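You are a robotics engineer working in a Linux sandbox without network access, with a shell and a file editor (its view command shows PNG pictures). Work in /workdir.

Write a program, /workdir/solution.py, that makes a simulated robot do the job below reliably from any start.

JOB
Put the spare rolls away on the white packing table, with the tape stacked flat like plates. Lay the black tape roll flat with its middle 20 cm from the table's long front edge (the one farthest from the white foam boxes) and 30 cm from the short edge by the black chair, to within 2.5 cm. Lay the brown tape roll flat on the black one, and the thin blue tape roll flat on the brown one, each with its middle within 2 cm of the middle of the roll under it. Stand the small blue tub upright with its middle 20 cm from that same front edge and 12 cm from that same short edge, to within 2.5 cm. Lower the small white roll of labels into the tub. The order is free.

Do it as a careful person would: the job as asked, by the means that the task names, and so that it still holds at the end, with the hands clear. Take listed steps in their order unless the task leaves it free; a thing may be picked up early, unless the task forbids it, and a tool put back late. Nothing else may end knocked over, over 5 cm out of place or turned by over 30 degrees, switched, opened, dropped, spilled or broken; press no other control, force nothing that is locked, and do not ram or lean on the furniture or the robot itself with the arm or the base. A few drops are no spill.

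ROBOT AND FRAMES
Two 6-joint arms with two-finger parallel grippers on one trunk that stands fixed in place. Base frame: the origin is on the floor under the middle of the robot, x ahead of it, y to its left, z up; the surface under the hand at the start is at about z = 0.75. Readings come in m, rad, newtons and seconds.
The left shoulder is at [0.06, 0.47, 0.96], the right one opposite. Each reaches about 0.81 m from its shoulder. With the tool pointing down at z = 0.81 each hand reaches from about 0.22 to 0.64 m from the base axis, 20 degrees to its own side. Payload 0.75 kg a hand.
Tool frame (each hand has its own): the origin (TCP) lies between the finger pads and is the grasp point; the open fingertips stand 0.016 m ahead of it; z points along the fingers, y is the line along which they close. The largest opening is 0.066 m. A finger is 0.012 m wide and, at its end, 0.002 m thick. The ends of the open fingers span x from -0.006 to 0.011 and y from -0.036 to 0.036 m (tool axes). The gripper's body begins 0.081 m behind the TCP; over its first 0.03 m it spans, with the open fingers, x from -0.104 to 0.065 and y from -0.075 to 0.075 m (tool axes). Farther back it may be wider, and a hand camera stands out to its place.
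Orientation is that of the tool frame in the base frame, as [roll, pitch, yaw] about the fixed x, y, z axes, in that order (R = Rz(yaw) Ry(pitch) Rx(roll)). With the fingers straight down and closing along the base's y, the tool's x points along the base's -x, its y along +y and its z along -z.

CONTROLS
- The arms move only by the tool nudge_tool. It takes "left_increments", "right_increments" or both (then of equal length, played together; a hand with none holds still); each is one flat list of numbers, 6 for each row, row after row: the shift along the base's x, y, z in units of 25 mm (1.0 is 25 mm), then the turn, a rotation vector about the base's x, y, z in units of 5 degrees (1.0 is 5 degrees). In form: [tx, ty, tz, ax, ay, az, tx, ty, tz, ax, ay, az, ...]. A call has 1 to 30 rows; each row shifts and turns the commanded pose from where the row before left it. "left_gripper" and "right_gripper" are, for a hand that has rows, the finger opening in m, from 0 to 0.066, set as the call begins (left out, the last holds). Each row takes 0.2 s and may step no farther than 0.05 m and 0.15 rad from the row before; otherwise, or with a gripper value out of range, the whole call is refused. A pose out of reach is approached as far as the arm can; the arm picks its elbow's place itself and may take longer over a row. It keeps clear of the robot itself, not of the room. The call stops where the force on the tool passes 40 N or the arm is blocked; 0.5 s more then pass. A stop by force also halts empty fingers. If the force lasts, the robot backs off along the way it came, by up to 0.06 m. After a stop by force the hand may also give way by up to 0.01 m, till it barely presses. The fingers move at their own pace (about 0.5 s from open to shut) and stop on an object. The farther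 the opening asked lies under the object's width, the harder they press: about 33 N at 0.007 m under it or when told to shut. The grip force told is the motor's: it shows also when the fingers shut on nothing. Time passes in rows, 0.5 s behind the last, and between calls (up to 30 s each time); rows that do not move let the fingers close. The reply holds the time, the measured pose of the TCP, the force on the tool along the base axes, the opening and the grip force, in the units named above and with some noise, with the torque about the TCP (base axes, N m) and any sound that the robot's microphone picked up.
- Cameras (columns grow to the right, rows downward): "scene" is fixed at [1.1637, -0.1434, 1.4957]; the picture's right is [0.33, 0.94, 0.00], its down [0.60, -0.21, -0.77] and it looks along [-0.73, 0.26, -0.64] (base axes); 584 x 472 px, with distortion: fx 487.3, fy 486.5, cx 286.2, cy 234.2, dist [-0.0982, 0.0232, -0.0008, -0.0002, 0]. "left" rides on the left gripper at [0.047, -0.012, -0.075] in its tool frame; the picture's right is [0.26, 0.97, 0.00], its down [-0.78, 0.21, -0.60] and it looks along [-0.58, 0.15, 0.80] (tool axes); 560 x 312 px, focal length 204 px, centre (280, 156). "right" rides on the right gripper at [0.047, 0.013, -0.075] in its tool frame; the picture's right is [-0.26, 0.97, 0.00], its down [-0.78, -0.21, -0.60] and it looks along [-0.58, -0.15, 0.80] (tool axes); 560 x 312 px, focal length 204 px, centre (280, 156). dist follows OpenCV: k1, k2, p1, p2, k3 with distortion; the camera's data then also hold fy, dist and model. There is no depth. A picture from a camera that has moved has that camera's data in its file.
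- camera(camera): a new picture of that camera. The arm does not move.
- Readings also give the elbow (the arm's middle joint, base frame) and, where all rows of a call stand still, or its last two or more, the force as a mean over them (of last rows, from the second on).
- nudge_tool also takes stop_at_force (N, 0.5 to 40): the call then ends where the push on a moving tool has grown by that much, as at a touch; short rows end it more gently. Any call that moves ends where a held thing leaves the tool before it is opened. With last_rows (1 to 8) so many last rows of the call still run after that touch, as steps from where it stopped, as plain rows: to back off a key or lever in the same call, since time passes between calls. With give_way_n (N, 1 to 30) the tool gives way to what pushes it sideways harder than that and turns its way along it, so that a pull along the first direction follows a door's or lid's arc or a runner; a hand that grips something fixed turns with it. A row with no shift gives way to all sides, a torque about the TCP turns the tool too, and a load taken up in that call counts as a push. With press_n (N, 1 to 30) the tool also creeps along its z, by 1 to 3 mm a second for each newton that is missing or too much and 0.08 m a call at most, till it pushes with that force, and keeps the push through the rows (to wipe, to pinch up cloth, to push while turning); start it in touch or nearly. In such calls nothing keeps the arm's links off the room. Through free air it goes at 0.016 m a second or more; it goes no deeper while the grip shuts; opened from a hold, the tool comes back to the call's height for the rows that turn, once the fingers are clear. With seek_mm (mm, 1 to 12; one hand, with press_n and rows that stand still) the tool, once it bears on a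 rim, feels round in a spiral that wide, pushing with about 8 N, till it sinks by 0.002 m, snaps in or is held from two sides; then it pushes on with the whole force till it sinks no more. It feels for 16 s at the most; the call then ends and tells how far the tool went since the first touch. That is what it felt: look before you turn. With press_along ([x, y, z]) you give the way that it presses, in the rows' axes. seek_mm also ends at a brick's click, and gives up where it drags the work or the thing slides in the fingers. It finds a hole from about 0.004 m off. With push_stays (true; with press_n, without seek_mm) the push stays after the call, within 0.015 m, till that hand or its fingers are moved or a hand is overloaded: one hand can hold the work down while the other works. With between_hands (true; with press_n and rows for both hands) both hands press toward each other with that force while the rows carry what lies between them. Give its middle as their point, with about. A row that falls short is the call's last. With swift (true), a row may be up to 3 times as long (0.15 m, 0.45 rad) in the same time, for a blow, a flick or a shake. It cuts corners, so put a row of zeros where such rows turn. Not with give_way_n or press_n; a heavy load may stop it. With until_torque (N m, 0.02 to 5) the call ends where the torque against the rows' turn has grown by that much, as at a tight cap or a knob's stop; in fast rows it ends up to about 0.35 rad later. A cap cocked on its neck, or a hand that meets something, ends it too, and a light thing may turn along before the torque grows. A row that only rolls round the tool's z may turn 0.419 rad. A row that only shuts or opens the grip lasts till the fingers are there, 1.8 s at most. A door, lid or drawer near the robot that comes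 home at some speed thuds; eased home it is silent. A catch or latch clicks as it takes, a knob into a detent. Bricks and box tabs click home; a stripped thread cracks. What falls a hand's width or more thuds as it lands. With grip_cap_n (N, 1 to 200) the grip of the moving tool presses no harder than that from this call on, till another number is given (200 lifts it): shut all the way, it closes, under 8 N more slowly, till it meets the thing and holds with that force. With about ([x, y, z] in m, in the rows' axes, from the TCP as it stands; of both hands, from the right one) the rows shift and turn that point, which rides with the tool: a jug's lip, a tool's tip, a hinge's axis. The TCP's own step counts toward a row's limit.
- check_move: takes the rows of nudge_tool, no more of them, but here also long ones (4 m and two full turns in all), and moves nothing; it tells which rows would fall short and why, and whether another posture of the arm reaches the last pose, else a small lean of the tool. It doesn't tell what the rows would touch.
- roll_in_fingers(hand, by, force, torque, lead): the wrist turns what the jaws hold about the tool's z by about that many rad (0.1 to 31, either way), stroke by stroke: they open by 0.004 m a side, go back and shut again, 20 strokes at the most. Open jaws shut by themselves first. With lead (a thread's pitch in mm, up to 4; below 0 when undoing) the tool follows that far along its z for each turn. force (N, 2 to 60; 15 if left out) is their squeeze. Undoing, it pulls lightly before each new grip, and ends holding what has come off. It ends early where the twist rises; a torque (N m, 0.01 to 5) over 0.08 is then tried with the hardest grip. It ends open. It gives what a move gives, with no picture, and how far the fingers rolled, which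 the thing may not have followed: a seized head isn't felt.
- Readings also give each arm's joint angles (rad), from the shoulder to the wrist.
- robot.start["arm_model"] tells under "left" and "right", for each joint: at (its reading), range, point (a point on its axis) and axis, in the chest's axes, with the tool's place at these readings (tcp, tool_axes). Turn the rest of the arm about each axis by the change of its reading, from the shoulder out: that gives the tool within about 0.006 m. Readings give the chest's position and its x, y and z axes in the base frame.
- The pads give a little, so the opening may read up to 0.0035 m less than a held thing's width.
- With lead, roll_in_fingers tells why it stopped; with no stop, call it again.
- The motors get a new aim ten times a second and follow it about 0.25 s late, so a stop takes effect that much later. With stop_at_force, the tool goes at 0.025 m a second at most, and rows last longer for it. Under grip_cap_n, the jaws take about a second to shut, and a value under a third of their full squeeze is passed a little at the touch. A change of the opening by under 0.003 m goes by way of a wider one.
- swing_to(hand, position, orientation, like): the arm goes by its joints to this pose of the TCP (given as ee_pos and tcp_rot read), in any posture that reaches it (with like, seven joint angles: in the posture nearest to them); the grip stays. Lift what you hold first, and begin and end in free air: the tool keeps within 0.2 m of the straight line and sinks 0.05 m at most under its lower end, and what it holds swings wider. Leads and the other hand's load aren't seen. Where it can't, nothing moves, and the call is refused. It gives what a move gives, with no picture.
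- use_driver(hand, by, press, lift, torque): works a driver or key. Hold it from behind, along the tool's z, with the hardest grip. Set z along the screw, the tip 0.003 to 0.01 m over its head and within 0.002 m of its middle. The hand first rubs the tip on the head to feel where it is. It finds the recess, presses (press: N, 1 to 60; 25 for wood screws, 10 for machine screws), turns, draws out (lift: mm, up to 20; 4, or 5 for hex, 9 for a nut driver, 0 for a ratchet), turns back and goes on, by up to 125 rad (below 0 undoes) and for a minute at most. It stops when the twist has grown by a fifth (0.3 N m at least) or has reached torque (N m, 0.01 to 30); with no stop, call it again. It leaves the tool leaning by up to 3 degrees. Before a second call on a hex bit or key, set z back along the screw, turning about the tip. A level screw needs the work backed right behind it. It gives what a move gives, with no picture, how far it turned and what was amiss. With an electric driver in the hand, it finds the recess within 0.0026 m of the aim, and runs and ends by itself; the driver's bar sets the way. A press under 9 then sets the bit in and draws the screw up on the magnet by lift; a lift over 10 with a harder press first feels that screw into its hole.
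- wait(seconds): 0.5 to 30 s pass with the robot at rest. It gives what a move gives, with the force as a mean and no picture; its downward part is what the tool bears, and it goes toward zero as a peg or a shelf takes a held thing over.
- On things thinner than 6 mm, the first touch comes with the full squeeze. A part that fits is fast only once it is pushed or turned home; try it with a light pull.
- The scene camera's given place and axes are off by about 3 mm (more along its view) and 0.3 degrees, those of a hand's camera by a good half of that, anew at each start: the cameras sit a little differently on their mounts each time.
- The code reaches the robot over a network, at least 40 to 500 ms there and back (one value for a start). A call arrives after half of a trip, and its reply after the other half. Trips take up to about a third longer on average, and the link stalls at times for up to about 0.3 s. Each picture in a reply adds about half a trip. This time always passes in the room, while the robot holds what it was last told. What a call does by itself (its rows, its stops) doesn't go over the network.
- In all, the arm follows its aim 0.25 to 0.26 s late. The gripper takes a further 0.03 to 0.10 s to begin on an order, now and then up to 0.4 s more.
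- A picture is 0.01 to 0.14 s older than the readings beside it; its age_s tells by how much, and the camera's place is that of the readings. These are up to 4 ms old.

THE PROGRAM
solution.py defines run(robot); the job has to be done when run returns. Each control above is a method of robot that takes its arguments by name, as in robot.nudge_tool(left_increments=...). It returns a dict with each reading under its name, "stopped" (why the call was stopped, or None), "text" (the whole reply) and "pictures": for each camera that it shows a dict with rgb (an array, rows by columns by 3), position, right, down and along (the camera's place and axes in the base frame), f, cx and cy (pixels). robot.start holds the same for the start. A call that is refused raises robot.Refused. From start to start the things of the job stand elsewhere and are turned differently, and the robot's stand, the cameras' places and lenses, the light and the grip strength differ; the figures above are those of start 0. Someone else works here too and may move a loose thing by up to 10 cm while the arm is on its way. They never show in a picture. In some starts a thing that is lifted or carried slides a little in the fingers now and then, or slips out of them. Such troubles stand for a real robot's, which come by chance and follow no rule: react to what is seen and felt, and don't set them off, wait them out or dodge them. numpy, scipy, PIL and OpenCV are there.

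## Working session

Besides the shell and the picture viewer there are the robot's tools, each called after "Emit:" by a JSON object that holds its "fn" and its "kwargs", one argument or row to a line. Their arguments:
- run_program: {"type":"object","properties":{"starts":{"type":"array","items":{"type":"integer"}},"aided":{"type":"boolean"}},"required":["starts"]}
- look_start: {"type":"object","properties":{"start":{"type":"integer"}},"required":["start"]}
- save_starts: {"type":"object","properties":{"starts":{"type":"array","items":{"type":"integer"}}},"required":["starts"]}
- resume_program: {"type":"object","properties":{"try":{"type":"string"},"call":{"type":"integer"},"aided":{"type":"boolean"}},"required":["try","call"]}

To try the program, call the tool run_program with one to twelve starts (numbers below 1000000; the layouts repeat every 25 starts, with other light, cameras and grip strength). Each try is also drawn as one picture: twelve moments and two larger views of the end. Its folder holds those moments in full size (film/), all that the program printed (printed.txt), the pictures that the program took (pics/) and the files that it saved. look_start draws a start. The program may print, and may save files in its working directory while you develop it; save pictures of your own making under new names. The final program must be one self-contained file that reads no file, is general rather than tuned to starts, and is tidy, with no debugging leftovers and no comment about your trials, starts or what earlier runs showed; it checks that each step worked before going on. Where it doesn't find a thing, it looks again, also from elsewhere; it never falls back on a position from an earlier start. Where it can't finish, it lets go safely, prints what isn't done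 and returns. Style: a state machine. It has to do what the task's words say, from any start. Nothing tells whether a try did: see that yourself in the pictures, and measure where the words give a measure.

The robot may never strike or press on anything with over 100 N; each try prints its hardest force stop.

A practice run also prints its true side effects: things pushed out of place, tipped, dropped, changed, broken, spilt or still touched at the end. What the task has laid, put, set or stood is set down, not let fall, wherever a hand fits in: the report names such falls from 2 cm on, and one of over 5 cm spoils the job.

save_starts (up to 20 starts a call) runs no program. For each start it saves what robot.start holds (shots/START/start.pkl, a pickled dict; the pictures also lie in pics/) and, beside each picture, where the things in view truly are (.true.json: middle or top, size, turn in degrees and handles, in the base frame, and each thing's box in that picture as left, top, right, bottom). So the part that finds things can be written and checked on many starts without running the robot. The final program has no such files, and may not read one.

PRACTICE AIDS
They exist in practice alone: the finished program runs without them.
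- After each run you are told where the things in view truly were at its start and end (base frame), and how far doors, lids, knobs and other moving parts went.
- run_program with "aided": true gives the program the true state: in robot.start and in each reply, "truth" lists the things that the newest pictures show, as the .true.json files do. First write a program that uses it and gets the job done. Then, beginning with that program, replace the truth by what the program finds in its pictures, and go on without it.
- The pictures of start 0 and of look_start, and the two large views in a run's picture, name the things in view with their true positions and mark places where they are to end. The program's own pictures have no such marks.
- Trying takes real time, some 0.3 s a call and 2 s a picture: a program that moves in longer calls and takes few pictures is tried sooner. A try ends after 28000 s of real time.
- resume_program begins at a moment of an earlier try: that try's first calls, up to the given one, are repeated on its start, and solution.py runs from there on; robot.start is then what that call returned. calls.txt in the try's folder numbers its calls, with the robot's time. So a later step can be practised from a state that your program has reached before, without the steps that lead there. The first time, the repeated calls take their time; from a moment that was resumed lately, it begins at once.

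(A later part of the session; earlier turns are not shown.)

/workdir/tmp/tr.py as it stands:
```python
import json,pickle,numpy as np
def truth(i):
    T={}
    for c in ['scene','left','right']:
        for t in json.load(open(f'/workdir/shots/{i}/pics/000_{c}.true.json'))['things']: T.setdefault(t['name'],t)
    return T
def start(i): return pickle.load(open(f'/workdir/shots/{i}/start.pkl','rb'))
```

```bash
cd /workdir; python3 -c "
import cv2, numpy as np
ims=[cv2.imread(f'shots/{i}/pics/000_scene.png') for i in range(12,33)]
for i,im in enumerate(ims): cv2.putText(im,str(i+12),(5,25),0,1,(0,255,255),2)
ims=[cv2.resize(i,(584,472)) for i in ims]
cv2.imwrite('tmp/m1.png',np.vstack([np.hstack(ims[0:3]),np.hstack(ims[3:6]),np.hstack(ims[6:9])]))
cv2.imwrite('tmp/m2.png',np.vstack([np.hstack(ims[9:12]),np.hstack(ims[12:15]),np.hstack(ims[15:18])]))
"
```

```text
(no output)
```

View /workdir/tmp/m1.png

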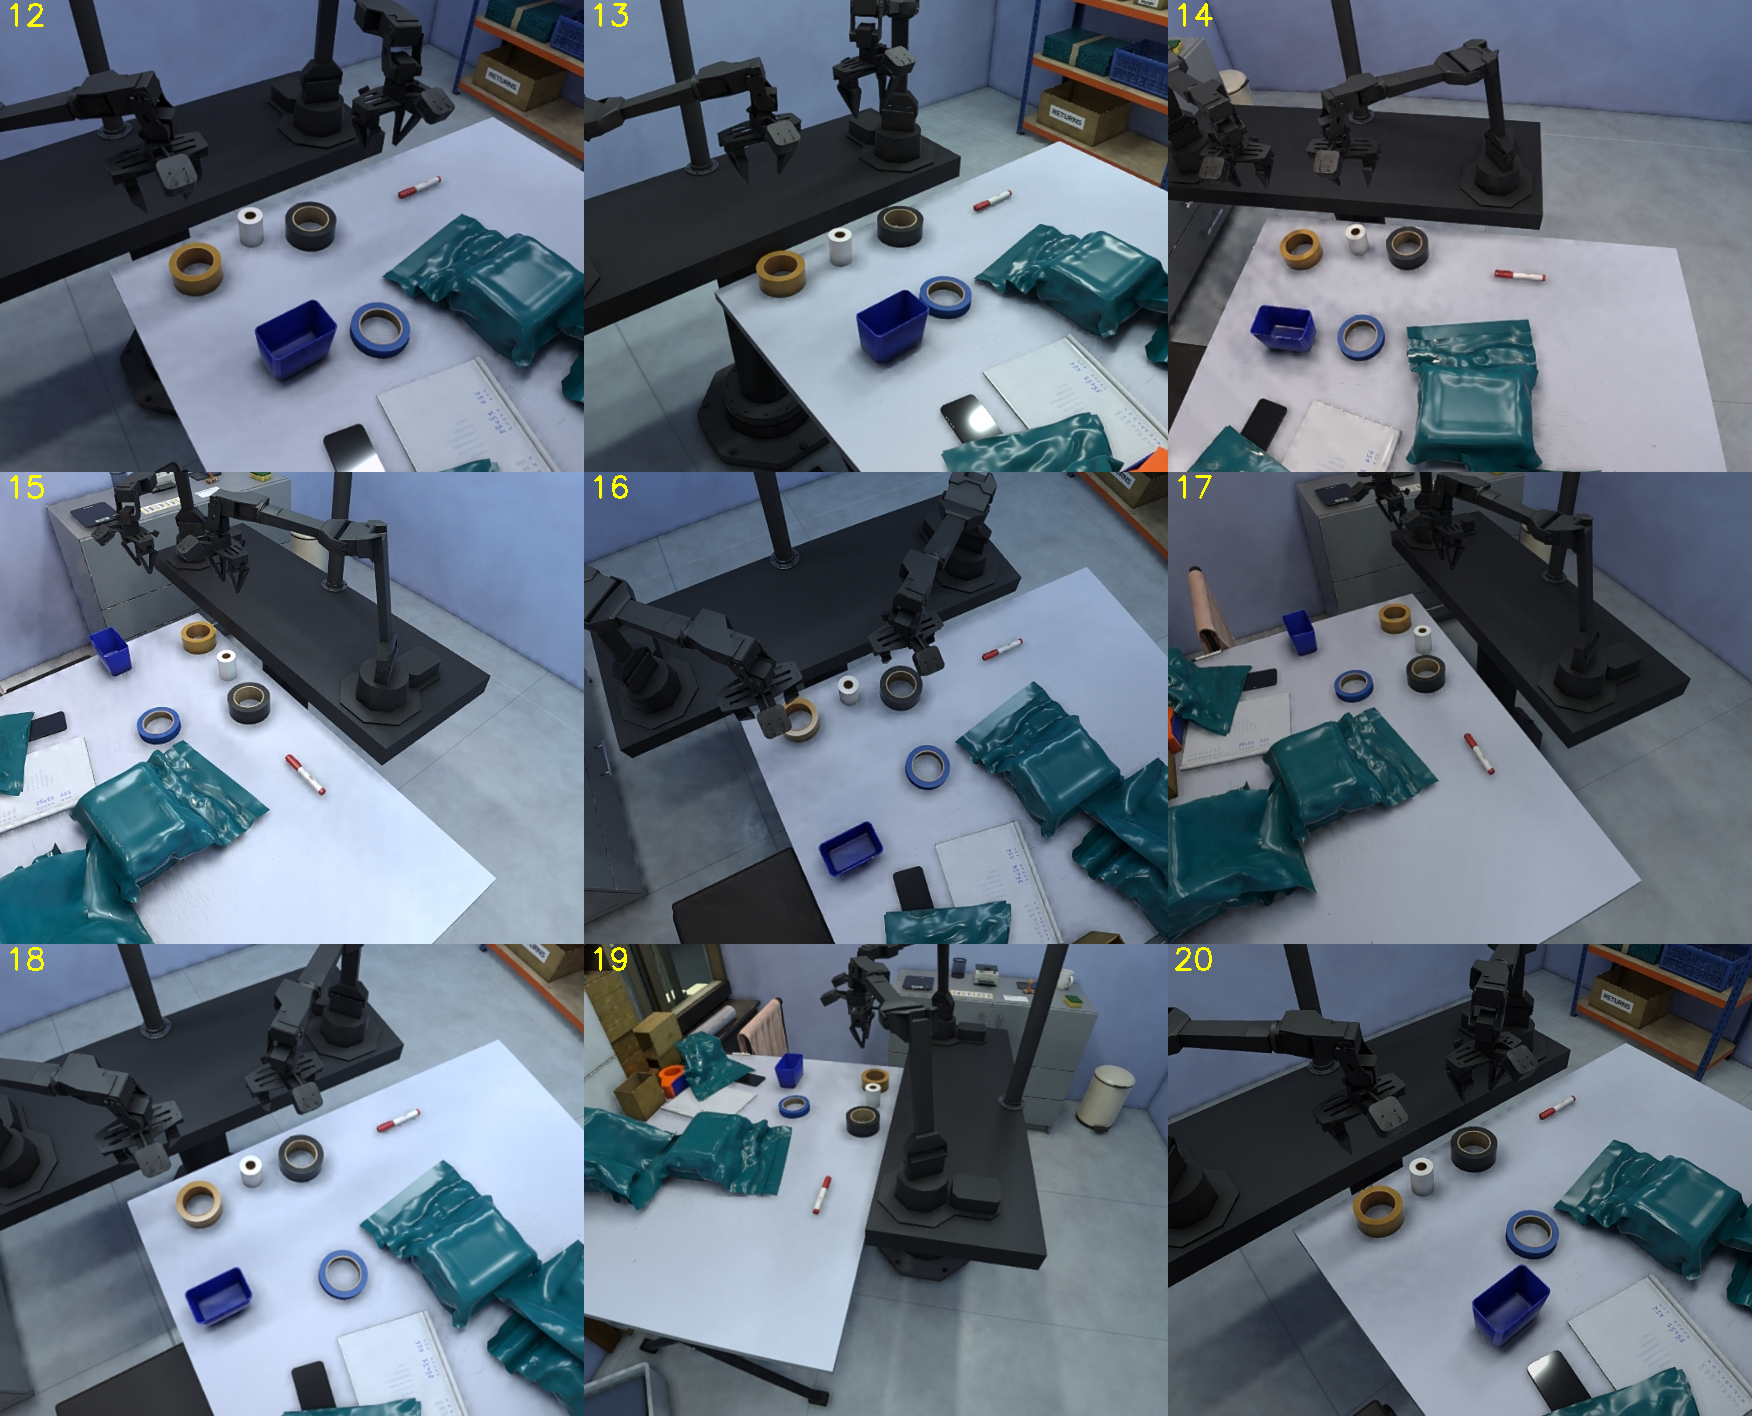

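View /workdir/tmp/m2.png

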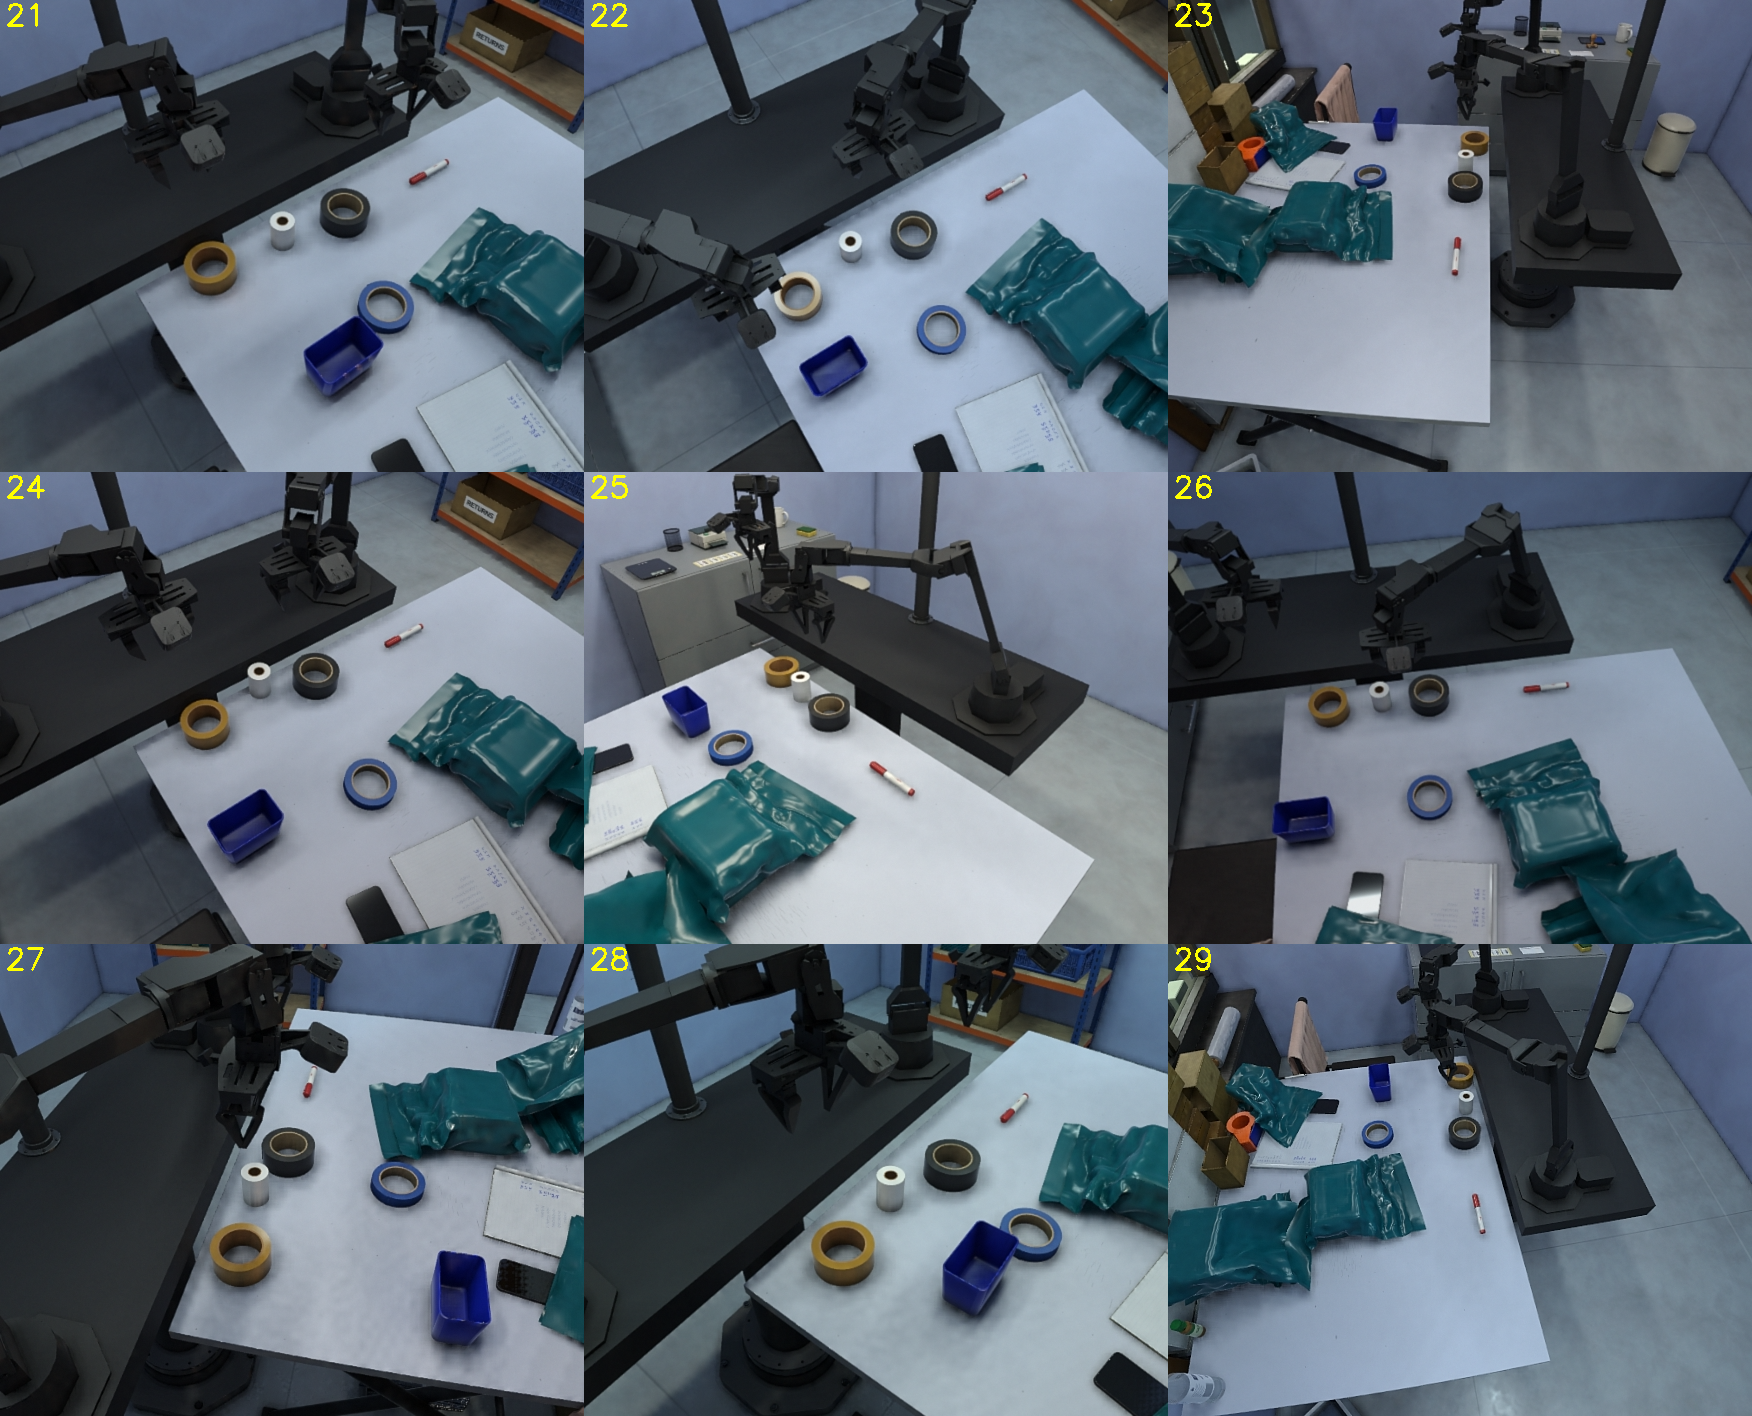

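Emit:
{"fn": "look_start", "kwargs": {
  "start": 14
}}

```text
time_s: 0.0
left_ee_pos: [0.3204, 0.1518, 1.0619]
left_tcp_rot: [3.131, -0.009, -3.142]
left_force: [0.0, 0.8, -0.1]
left_ft_torque: [0.0, -0.01, 0.01]
left_finger_gap: 0.0661
left_grasp_force: 0.1
left_joint angles: [0.885, 0.187, 0.0, 1.325, 0.0, 1.644, 0.883]
left_elbow: [0.1298, 0.3816, 1.2426]
right_ee_pos: [0.3382, -0.1044, 1.046]
right_tcp_rot: [-3.133, -0.005, -3.142]
right_force: [-0.5, -0.9, 0.2]
right_ft_torque: [-0.03, 0.01, -0.01]
right_finger_gap: 0.066
right_grasp_force: 0.0
right_joint angles: [0.922, 0.367, 0.0, 1.115, 0.0, 1.672, 0.918]
right_elbow: [0.1591, -0.3389, 1.2178]
chest position: [0.0001, 0.0, 0.96]
chest axes: [[1.0, -0.0002, 0.0], [0.0002, 1.0, 0.0], [0.0, 0.0, 1.0]]
pictures: runs/003_start14/pics/000_scene.png, runs/003_start14/pics/000_right.png, runs/003_start14/pics/000_left.png
```

```bash
cd /workdir; cat > solution.py <<'E'
import numpy as np, pickle, time
from scipy.spatial.transform import Rotation as Rot
LOG=[]
def run(robot):
    r=robot.start
    LOG.append(('start',None,r))
    print(r.keys())
    def pose(r,h): return np.array(r[h+'_ee_pos']), Rot.from_euler('xyz',r[h+'_tcp_rot'])
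    cmd={h:list(pose(r,h)) for h in ('left','right')}
    def move(h,p,R=None,step=0.03,hold=0,tag='',**kw):
        p0,R0=cmd[h]; R=R or R0; p=np.array(p)
        rv=(R*R0.inv()).as_rotvec(); d=p-p0
        n=max(1,int(np.ceil(max(np.linalg.norm(d)/step,np.linalg.norm(rv)/0.12))))
        rows=[list(d/n/0.025)+list(rv/n/np.radians(5))]*n+[[0]*6]*hold
        t=time.time()
        r=robot.nudge_tool(**{h+'_increments':[float(v) for row in rows for v in row]},**kw)
        cmd[h]=[p,R]
        pm,Rm=pose(r,h)
        print(tag,h,'t',r['time_s'],'cmd',p.round(4),'err',((pm-p)*1000).round(1),np.degrees((Rm*R.inv()).as_rotvec()).round(1),'F',r[h+'_force'],'gap',r[h+'_finger_gap'],r[h+'_grasp_force'],r['stopped'],list(r.get('pictures',{})),round(time.time()-t,1))
        LOG.append((tag,(h,p,R.as_matrix()),r))
        return r
    def cam(c,tag=''):
        t=time.time()
        r=robot.camera(camera=c); LOG.append((tag,c,r)); print('cam',c,list(r.keys()),round(time.time()-t,1)); return r
    T={t['name']:t for t in r['truth']} if isinstance(r['truth'],list) else r['truth']
    print(r['truth'])
    down=Rot.from_euler('xyz',[np.pi,0,np.pi])
    def ori(az,tilt=0): return Rot.from_euler('z',az,degrees=True)*Rot.from_euler('y',-tilt,degrees=True)*down
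    r=move('right',[0.25,-0.45,1.05],ori(0),tag='park')
    print(r['text'])
    c=np.array([0.32,0.118,0.798])
    az=-40
    R=ori(az); y=R.as_matrix()[:,1]
    g=c+0.048*y
    move('left',g+[0,0,0.12],R,tag='hi'); cam('left')
    move('left',g+[0,0,0.12],R,tag='still',hold=3)
    move('left',g+[0,0,0.05],R,tag='lo',left_gripper=0.055); cam('left'); cam('scene')
    move('left',g+[0,0,-0.015],R,step=0.012,tag='in'); cam('left')
    move('left',g+[0,0,-0.015],R,tag='shut',left_gripper=0.0,hold=3); cam('left')
    move('left',g+[0,0,0.04],R,step=0.012,tag='lift'); cam('left'); cam('scene')
    move('left',g+[0.1,-0.02,0.04],R,step=0.02,tag='carry'); cam('left')
    r=move('left',g+[0.1,-0.02,-0.03],R,step=0.005,tag='set',stop_at_force=8); print(r['text']); cam('left')
    p=cmd['left'][0]
    r=move('left',p,R,tag='open',left_gripper=0.055,hold=3); cam('left')
    r=move('left',p+[0,0,0.12],R,tag='up'); cam('left'); cam('scene')
    r=robot.check_move(left_increments=[10,-5,0,0,0,0]); print(r['text'], r.keys())
    pickle.dump(LOG,open('log.pkl','wb'))
E
```

```text
(no output)
```

Emit:
{"fn": "run_program", "kwargs": {
  "starts": [0],
  "aided": true
}}

```text
start 0: the program ran to its end; ended at 26 s after 24 calls; force stops 0; side effects: none; picture: runs/004_start0/film.png
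truly, at the start (base frame, m): duct tape middle [0.32, 0.118, 0.774], turned 5.0 degrees; front packing table strip top [0.365, 0.247, 0.75], turned -90.0 degrees; packing tape roll middle [0.292, -0.143, 0.774], turned 92.0 degrees; masking tape middle [0.589, 0.04, 0.762], turned -173.0 degrees; blue tub middle [0.615, -0.132, 0.794], turned -90.0 degrees; label roll middle [0.311, -0.018, 0.787], turned 172.0 degrees; marker pen middle [0.368, 0.4, 0.759], turned -90.0 degrees
truly, at the end (base frame, m): duct tape middle [0.417, 0.104, 0.774], turned 1.0 degrees; front packing table strip top [0.365, 0.247, 0.75], turned -90.0 degrees; packing tape roll middle [0.292, -0.143, 0.774], turned 92.0 degrees; masking tape middle [0.589, 0.04, 0.762], turned -173.0 degrees; blue tub middle [0.615, -0.132, 0.794], turned -90.0 degrees; label roll middle [0.311, -0.018, 0.787], turned 172.0 degrees; marker pen middle [0.368, 0.4, 0.759], turned -90.0 degrees; front teal parcel middle [0.707, 0.299, 0.784]
 32.2 None [] 1.4
cam left ['stopped', 'text', 'taken', 'truth', 'pictures'] 0.6
lift left t 14.5 cmd [0.3509 0.1548 0.838 ] err [ -7.8   7.6 -11.7] [ 0.7  2.2 -0. ] F [-0.9, -0.4, -11.1] gap 0.0172 33.5 None [] 2.1
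cam left ['stopped', 'text', 'taken', 'truth', 'pictures'] 0.7
cam scene ['stopped', 'text', 'taken', 'truth', 'pictures'] 1.0
carry left t 17.0 cmd [0.4509 0.1348 0.838 ] err [-7.6  1.9  2.8] [-0.7  1.   0.1] F [-13.5, 11.6, -1.5] gap 0.0173 32.9 None [] 2.4
cam left ['stopped', 'text', 'taken', 'truth', 'pictures'] 0.6
set left t 20.8 cmd [0.4509 0.1348 0.768 ] err [-2.9  1.  24.4] [-1.1  0.6 -0. ] F [2.1, -2.2, 1.4] gap 0.0174 32.9 stopped in row 13 (left hand): the force on the tool changed by as much as was asked; the commanded pose now lies on the row's line, as far along as the tool got [] 3.6
time_s: 20.8
left_ee_pos: [0.448, 0.1358, 0.7924]
left_tcp_rot: [-3.121, 0.004, 2.443]
left_force: [2.1, -2.2, 1.4]
left_ft_torque: [0.03, -0.12, 0.05]
left_finger_gap: 0.0174
left_grasp_force: 32.9
left_joint angles: [0.703, 0.754, 0.0, 1.323, 0.023, 1.061, -0.007]
left_elbow: [0.2503, 0.3113, 1.135]
right_ee_pos: [0.2488, -0.4498, 1.0518]
right_tcp_rot: [3.131, -0.004, 3.135]
right_force: [1.4, 2.0, 2.3]
right_ft_torque: [-0.14, 0.23, -0.08]
right_finger_gap: 0.0655
right_grasp_force: 0.1
right_joint angles: [0.096, -0.562, 0.0, 2.114, 0.01, 1.593, 0.103]
right_elbow: [-0.0511, -0.4822, 1.2459]
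left joints allow a turn about the tool's z of: [2.967, -2.967]
chest position: [-0.0002, 0.0001, 0.96]
chest axes: [[1.0, 0.0, 0.0001], [0.0, 1.0, 0.0], [-0.0001, 0.0, 1.0]]
stopped in row 13 (left hand): the force on the tool changed by as much as was asked; the commanded pose now lies on the row's line, as far along as the tool got
cam left ['stopped', 'text', 'taken', 'truth', 'pictures'] 1.0
open left t 22.8 cmd [0.4509 0.1348 0.768 ] err [-3.7  1.6 24.5] [-0.9  0.8 -0. ] F [5.1, -3.5, -0.6] gap 0.0554 0.0 None [] 1.2
cam left ['stopped', 'text', 'taken', 'truth', 'pictures'] 0.5
up left t 24.6 cmd [0.4509 0.1348 0.888 ] err [-1.6 -0.1  7.3] [ 0.   1.9 -0.1] F [0.8, -0.4, -6.9] gap 0.0554 0.1 None [] 1.2
cam left ['stopped', 'text', 'taken', 'truth', 'pictures'] 0.6
cam scene ['stopped', 'text', 'taken', 'truth', 'pictures'] 1.4
left hand would fall short: row 1 (row 1: the arm is stretched; short by 0.206 m and 0.0 rad; no clear posture reaches the last pose from here) dict_keys(['stopped', 'text', 'left hand would fall short', 'truth', 'pictures'])
```

```bash
cd /workdir; ls runs/004_start0 runs/004_start0/pics runs/004_start0/film; cut -c1-330 runs/004_start0/printed.txt | grep -v '^cam' | head -40; cat runs/004_start0/calls.txt | cut -c1-200 | head -8
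```

```text
runs/004_start0:
calls.txt
film
film.png
log.pkl
pics
printed.txt
solution.py

runs/004_start0/film:
00_0s.png
01_6s.png
02_6s.png
03_8s.png
04_14s.png
05_14s.png
06_15s.png
07_15s.png
08_21s.png
09_25s.png
10_25s.png
11_26s.png

runs/004_start0/pics:
000_left.json
000_left.png
000_right.json
000_right.png
000_scene.json
000_scene.png
003_left.json
003_left.png
007_left.json
007_left.png
008_scene.json
008_scene.png
010_left.json
010_left.png
012_left.json
012_left.png
015_left.json
015_left.png
016_scene.json
016_scene.png
018_left.json
018_left.png
021_left.json
021_left.png
023_left.json
023_left.png
025_left.json
025_left.png
026_scene.json
026_scene.png
dict_keys(['stopped', 'text', 'time_s', 'left_ee_pos', 'left_tcp_rot', 'left_force', 'left_ft_torque', 'left_finger_gap', 'left_grasp_force', 'left_joint angles', 'left_elbow', 'right_ee_pos', 'right_tcp_rot', 'right_force', 'right_ft_torque', 'right_finger_gap', 'right_grasp_force', 'right_joint angles', 'right_elbow', 'chest p
[{'name': 'duct tape', 'centre': [0.32, 0.118, 0.774], 'size': [0.115, 0.115, 0.048], 'yaw': 5.0, 'tilt': 0, 'foot_top_z': [0.75, 0.798]}, {'name': 'front packing table strip', 'top': [0.365, 0.247, 0.75], 'size': [1.14, 0.23], 'yaw': -90.0}, {'name': 'packing tape roll', 'centre': [0.292, -0.143, 0.774], 'size': [0.108, 0.105, 
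park right t 2.7 cmd [ 0.25 -0.45  1.05] err [0.8 2.5 2.6] [ 0.4 -0.  -0.1] F [9.9, 1.1, 4.0] gap 0.0655 0.1 None [] 1.9
time_s: 2.7
left_ee_pos: [0.347, 0.0714, 1.0222]
left_tcp_rot: [3.131, -0.01, -3.142]
left_force: [-1.4, 1.5, -0.6]
left_ft_torque: [0.05, -0.09, 0.02]
left_finger_gap: 0.0658
left_grasp_force: 0.1
left_joint angles: [0.946, 0.497, 0.0, 0.984, 0.003, 1.676, 0.944]
left_elbow: [0.1734, 0.3102, 1.1941]
right_ee_pos: [0.2508, -0.4475, 1.0526]
right_tcp_rot: [3.135, 0.0, 3.14]
right_force: [9.9, 1.1, 4.0]
right_ft_torque: [-0.07, -0.37, -0.03]
right_finger_gap: 0.0655
right_grasp_force: 0.1
right_joint angles: [0.108, -0.557, 0.0, 2.107, 0.007, 1.592, 0.11]
right_elbow: [-0.0462, -0.4828, 1.2459]
right joints allow a turn about the tool's z of: [2.967, -3.142]
chest position: [-0.0001, 0.0001, 0.96]
chest axes: [[1.0, 0.0, 0.0], [0.0, 1.0, 0.0], [0.0, 0.0, 1.0]]
hi left t 4.6 cmd [0.3509 0.1548 0.918 ] err [-1.6  0.1 -5.6] [0.6 1.6 0.2] F [11.1, -13.0, -2.2] gap 0.0658 0.1 None [] 1.3
still left t 6.4 cmd [0.3509 0.1548 0.918 ] err [-1.1  0.8 -5.9] [ 0.4  1.8 -0. ] F [10.6, -11.7, -0.7] gap 0.0658 0.2 None [] 0.7
lo left t 7.8 cmd [0.3509 0.1548 0.848 ] err [-0.2  0.3  8.8] [-0.9  0.5  0. ] F [1.2, -1.8, 5.2] gap 0.055 0.1 None [] 1.1
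in left t 10.3 cmd [0.3509 0.1548 0.783 ] err [-0.8  0.6 10.3] [-0.8  0.4  0. ] F [3.3, -1.3, 4.6] gap 0.055 0.1 None [] 1.4
shut left t 12.5 cmd [0.3509 0.1548 0.783 ] err [-1.   0.3  9.3] [-1.1  0.4 -0. ] F [2.7, -3.3, 7.4] gap 0.0171 32.2 None [] 1.4
lift left t 14.5 cmd [0.3509 0.1548 0.838 ] err [ -7.8   7.6 -11.7] [ 0.7  2.2 -0. ] F [-0.9, -0.4, -11.1] gap 0.0172 33.5 None [] 2.1
carry left t 17.0 cmd [0.4509 0.1348 0.838 ] err [-7.6  1.9  2.8] [-0.7  1.   0.1] F [-13.5, 11.6, -1.5] gap 0.0173 32.9 None [] 2.4
set left t 20.8 cmd [0.4509 0.1348 0.768 ] err [-2.9  1.  24.4] [-1.1  0.6 -0. ] F [2.1, -2.2, 1.4] gap 0.0174 32.9 stopped in row 13 (left hand): the force on the tool changed by as much as was asked; the commanded pose now lies on the row's line, as far along as the tool got [] 3.6
time_s: 20.8
left_ee_pos: [0.448, 0.1358, 0.7924]
left_tcp_rot: [-3.121, 0.004, 2.443]
left_force: [2.1, -2.2, 1.4]
left_ft_torque: [0.03, -0.12, 0.05]
left_finger_gap: 0.0174
left_grasp_force: 32.9
left_joint angles: [0.703, 0.754, 0.0, 1.323, 0.023, 1.061, -0.007]
left_elbow: [0.2503, 0.3113, 1.135]
1 2.7 s nudge_tool
2 4.6 s nudge_tool
3 4.8 s camera
4 6.4 s nudge_tool
5 7.8 s nudge_tool
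6 8.0 s camera
7 8.2 s camera
8 10.3 s nudge_tool
```

View /workdir/runs/003_start14/pics/000_scene.png

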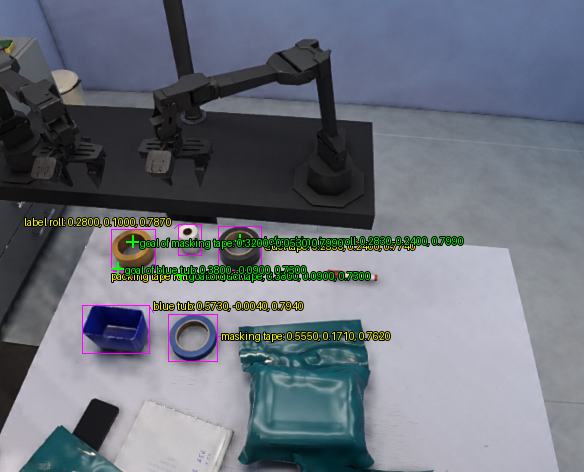

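View /workdir/runs/004_start0/film.png

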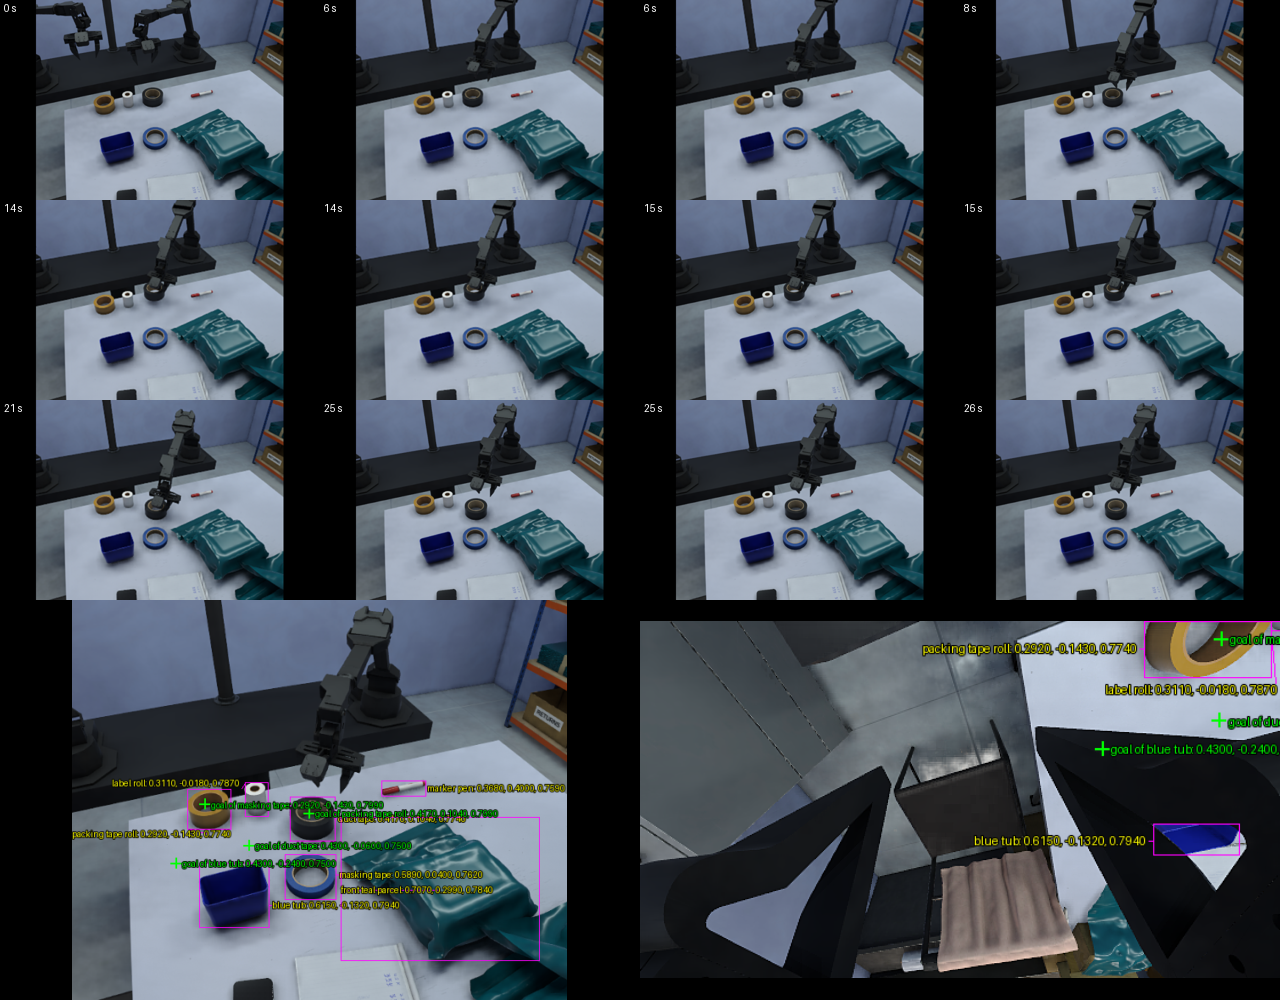

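```bash
cd /workdir; cat > tmp/mont.py <<'E'
import sys,cv2,numpy as np,os
def mont(ims,cols,out,labels=None,scale=1):
    ims=[cv2.imread(i) if isinstance(i,str) else i.copy() for i in ims]
    if scale!=1: ims=[cv2.resize(i,None,fx=scale,fy=scale,interpolation=cv2.INTER_AREA if scale<1 else cv2.INTER_CUBIC) for i in ims]
    h=max(i.shape[0] for i in ims); w=max(i.shape[1] for i in ims)
    rows=(len(ims)+cols-1)//cols
    M=np.zeros((rows*h,cols*w,3),np.uint8)
    for k,i in enumerate(ims):
        if labels: cv2.putText(i,str(labels[k]),(3,14),0,0.5,(0,255,255),1)
        M[k//cols*h:k//cols*h+i.shape[0],k%cols*w:k%cols*w+i.shape[1]]=i
    cv2.imwrite(out,M)
if __name__=='__main__':
    cols=int(sys.argv[1]); sc=float(sys.argv[2]); fs=sys.argv[3:]
    mont(fs,cols,'/workdir/tmp/m.png',[os.path.basename(f) for f in fs],sc)
E
python3 tmp/mont.py 3 1 runs/004_start0/pics/0{03,07,10,12,15,18,21,23,25}_left.png
```

```text
(no output)
```

View /workdir/tmp/m.png

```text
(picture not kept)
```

```bash
cd /workdir
python3 - <<'E'
import sys; sys.path.insert(0,'/workdir/tmp')
from mont import mont
import cv2
mont([f'/workdir/shots/{i}/pics/000_{c}.png' for i in (3,8,13,20,24,29) for c in ('left','right')],3,'/workdir/tmp/m.png',[f'{i}{c}' for i in (3,8,13,20,24,29) for c in 'LR'])
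E
```

```text
(no output)
```

View /workdir/tmp/m.png

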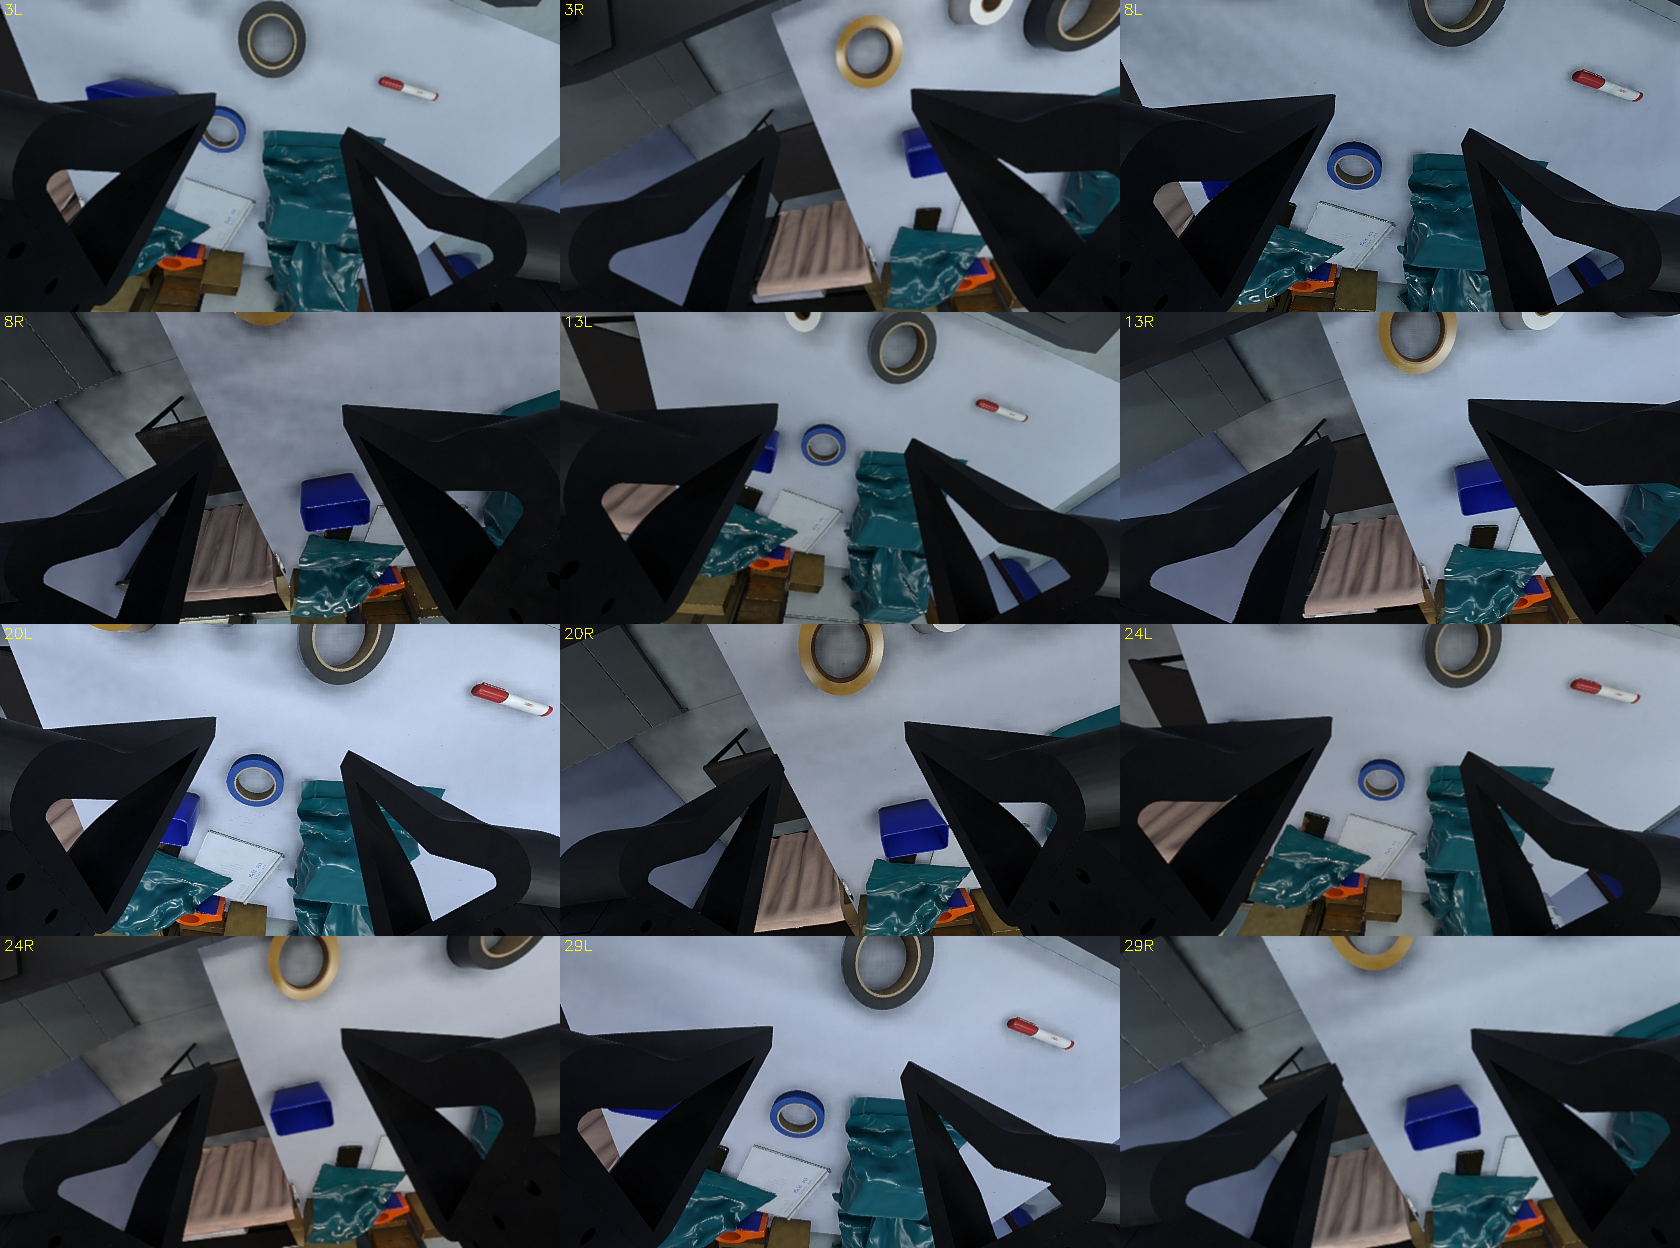

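```bash
cd /workdir; cat > solution.py <<'E'
import numpy as np, pickle, time
from scipy.spatial.transform import Rotation as Rot
LOG=[]
def run(robot):
    r=robot.start
    rng=np.random.default_rng(int(r['left_ee_pos'][0]*1e4))
    LOG.append(('start',None,r))
    def pose(r,h): return np.array(r[h+'_ee_pos']), Rot.from_euler('xyz',r[h+'_tcp_rot'])
    cmd={h:list(pose(r,h)) for h in ('left','right')}
    def move(h,p,R=None,step=0.03,hold=0,tag='',**kw):
        p0,R0=cmd[h]; R=R0 if R is None else R; p=np.array(p)
        rv=(R*R0.inv()).as_rotvec(); d=p-p0
        n=max(1,int(np.ceil(max(np.linalg.norm(d)/step,np.linalg.norm(rv)/0.12))))
        rows=[list(d/n/0.025)+list(rv/n/np.radians(5))]*n+[[0]*6]*hold
        r=robot.nudge_tool(**{h+'_increments':[float(v) for row in rows for v in row]},**kw)
        cmd[h]=[p,R]
        if r['stopped']: print(tag,r['stopped'])
        LOG.append((tag,(h,p,R.as_matrix()),r))
        return r
    def cam(c,tag=''):
        r=robot.camera(camera=c); LOG.append((tag,c,r)); return r
    T={t['name']:t for t in r['truth']}
    down=Rot.from_euler('xyz',[np.pi,0,np.pi])
    def ori(az,tilt=0): return Rot.from_euler('z',az,degrees=True)*Rot.from_euler('y',-tilt,degrees=True)*down
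    S={'left':np.array([0.06,0.47,0.96]),'right':np.array([0.06,-0.47,0.96])}
    park={'left':[0.25,0.5,1.05],'right':[0.25,-0.5,1.05]}
    for h in S: move(h,park[h],ori(0),tag='park')
    cam('scene','parked')
    for h in S:
        for name in ['duct tape','label roll','packing tape roll','blue tub','masking tape']:
            c=np.array(T[name]['centre']); top=T[name]['foot_top_z'][1]
            d=c-S[h]; az=np.degrees(np.arctan2(d[1],d[0])); dist=np.hypot(d[0],d[1])
            if dist>0.72: continue
            for k,hh in enumerate([0.13,0.07]):
                for tilt in [0,10,20,30,40]:
                    R=ori(az+rng.uniform(-25,25),tilt); M=R.as_matrix()
                    p=np.array([c[0],c[1],top])-hh*M[:,2]+M[:,0]*0.03*(1-k)+M[:,1]*rng.uniform(-0.02,0.02)
                    p[2]=max(p[2],0.885)
                    if np.linalg.norm(p-0.2*M[:,2]-S[h])<0.58: break
                else: continue
                if k==0: move(h,[cmd[h][0][0],cmd[h][0][1],max(0.95,cmd[h][0][2])],tag='up')
                move(h,p,R,tag='view',hold=1); cam(h,name)
            if name in('label roll','blue tub'):
                for j in range(6):
                    move(h,cmd[h][0]+np.append(rng.normal(0,0.005,2),rng.uniform(-0.003,0.008)),tag='small',hold=1)
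                cam(h,name)
        move(h,cmd[h][0]+[0,0,0.05],tag='up')
        move(h,park[h],ori(0),tag='park')
        for g in (0.05,0.035,0.018,0.002):
            move(h,park[h],tag='gap',hold=3,**{h+'_gripper':g}); cam(h,'gap')
    pickle.dump(LOG,open('log.pkl','wb'))
E
```

```text
(no output)
```

Emit:
{"fn": "run_program", "kwargs": {
  "starts": [3,9,20],
  "aided": true
}}

```text
start 3: the program ran to its end; ended at 96 s after 91 calls; force stops 0; side effects: none; picture: runs/005_start3/film.png
truly, at the start (base frame, m): duct tape middle [0.325, 0.25, 0.774], turned -90.0 degrees; front packing table strip top [0.315, 0.397, 0.75], turned -90.0 degrees; packing tape roll middle [0.291, -0.066, 0.774], turned 162.0 degrees; masking tape middle [0.534, 0.18, 0.762], turned 8.0 degrees; blue tub middle [0.501, 0.026, 0.794], turned -90.0 degrees; label roll middle [0.272, 0.102, 0.787], turned 130.0 degrees; blue tray top [0.501, 0.026, 0.754], turned -90.0 degrees
truly, at the end (base frame, m): duct tape middle [0.325, 0.25, 0.774], turned -90.0 degrees; front packing table strip top [0.315, 0.397, 0.75], turned -90.0 degrees; packing tape roll middle [0.291, -0.066, 0.774], turned 162.0 degrees; masking tape middle [0.534, 0.18, 0.762], turned 8.0 degrees; blue tub middle [0.569, -0.03, 0.794], turned -91.0 degrees; label roll middle [0.272, 0.102, 0.787], turned 130.0 degrees; blue tray top [0.569, -0.03, 0.754], turned -91.0 degrees; marker pen middle [0.335, 0.55, 0.759], turned -90.0 degrees

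start 9: the program ran to its end; ended at 87 s after 79 calls; force stops 0; side effects: none; picture: runs/005_start9/film.png
truly, at the start (base frame, m): duct tape middle [0.264, 0.3, 0.774], turned -90.0 degrees; front packing table strip top [0.315, 0.447, 0.75], turned -90.0 degrees; packing tape roll middle [0.251, -0.018, 0.774], turned 107.0 degrees; masking tape middle [0.538, 0.229, 0.762], turned -110.0 degrees; blue tub middle [0.576, 0.079, 0.794], turned -90.0 degrees; label roll middle [0.221, 0.165, 0.787], turned -89.0 degrees; blue tray top [0.576, 0.079, 0.754], turned -90.0 degrees
truly, at the end (base frame, m): duct tape middle [0.264, 0.3, 0.774], turned -90.0 degrees; front packing table strip top [0.315, 0.447, 0.75], turned -90.0 degrees; packing tape roll middle [0.251, -0.018, 0.774], turned 107.0 degrees; masking tape middle [0.538, 0.229, 0.762], turned -110.0 degrees; blue tub middle [0.576, 0.079, 0.794], turned -90.0 degrees; label roll middle [0.221, 0.165, 0.787], turned -89.0 degrees; blue tray top [0.576, 0.079, 0.754], turned -90.0 degrees; marker pen middle [0.274, 0.6, 0.759], turned -90.0 degrees

start 20: the program ran to its end; ended at 96 s after 84 calls; force stops 0; side effects: none; picture: runs/005_start20/film.png
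truly, at the start (base frame, m): duct tape middle [0.267, 0.15, 0.774], turned -90.0 degrees; front packing table strip top [0.315, 0.297, 0.75], turned -90.0 degrees; packing tape roll middle [0.283, -0.139, 0.774], turned -5.0 degrees; masking tape middle [0.534, 0.085, 0.762], turned 10.0 degrees; blue tub middle [0.637, -0.084, 0.794], turned -90.0 degrees; label roll middle [0.272, -0.012, 0.787], turned 159.0 degrees; blue tray top [0.637, -0.084, 0.754], turned -90.0 degrees
truly, at the end (base frame, m): duct tape middle [0.267, 0.15, 0.774], turned -90.0 degrees; front packing table strip top [0.315, 0.297, 0.75], turned -90.0 degrees; packing tape roll middle [0.283, -0.139, 0.774], turned -5.0 degrees; masking tape middle [0.534, 0.085, 0.762], turned 10.0 degrees; blue tub middle [0.637, -0.084, 0.794], turned -90.0 degrees; label roll middle [0.272, -0.012, 0.787], turned 159.0 degrees; blue tray top [0.637, -0.084, 0.754], turned -90.0 degrees; marker pen middle [0.277, 0.45, 0.759], turned -90.0 degrees
```

```bash
cd /workdir; python3 - <<'E'
import sys,pickle; sys.path.insert(0,'/workdir/tmp')
from mont import mont
L=pickle.load(open('runs/005_start3/log.pkl','rb'))
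ims=[];lab=[]
last=None
for k,(tag,a,r) in enumerate(L):
    if isinstance(a,str) and a!='scene' and tag in('label roll','blue tub','packing tape roll','masking tape'):
        ims.append(r['pictures'][a]['rgb'][:,:,::-1]); lab.append(f'{k} {a} {tag}')
    for t in r.get('truth',[]):
        if t['name']=='blue tub' and t['centre']!=last: last=t['centre']; print(k,tag,last)
print(len(ims))
mont(ims[:12],3,'tmp/m.png',lab[:12])
E
```

```text
0 start [0.501, 0.026, 0.794]
29 view [0.506, 0.022, 0.794]
30 blue tub [0.525, 0.006, 0.794]
31 small [0.569, -0.03, 0.794]
18
```

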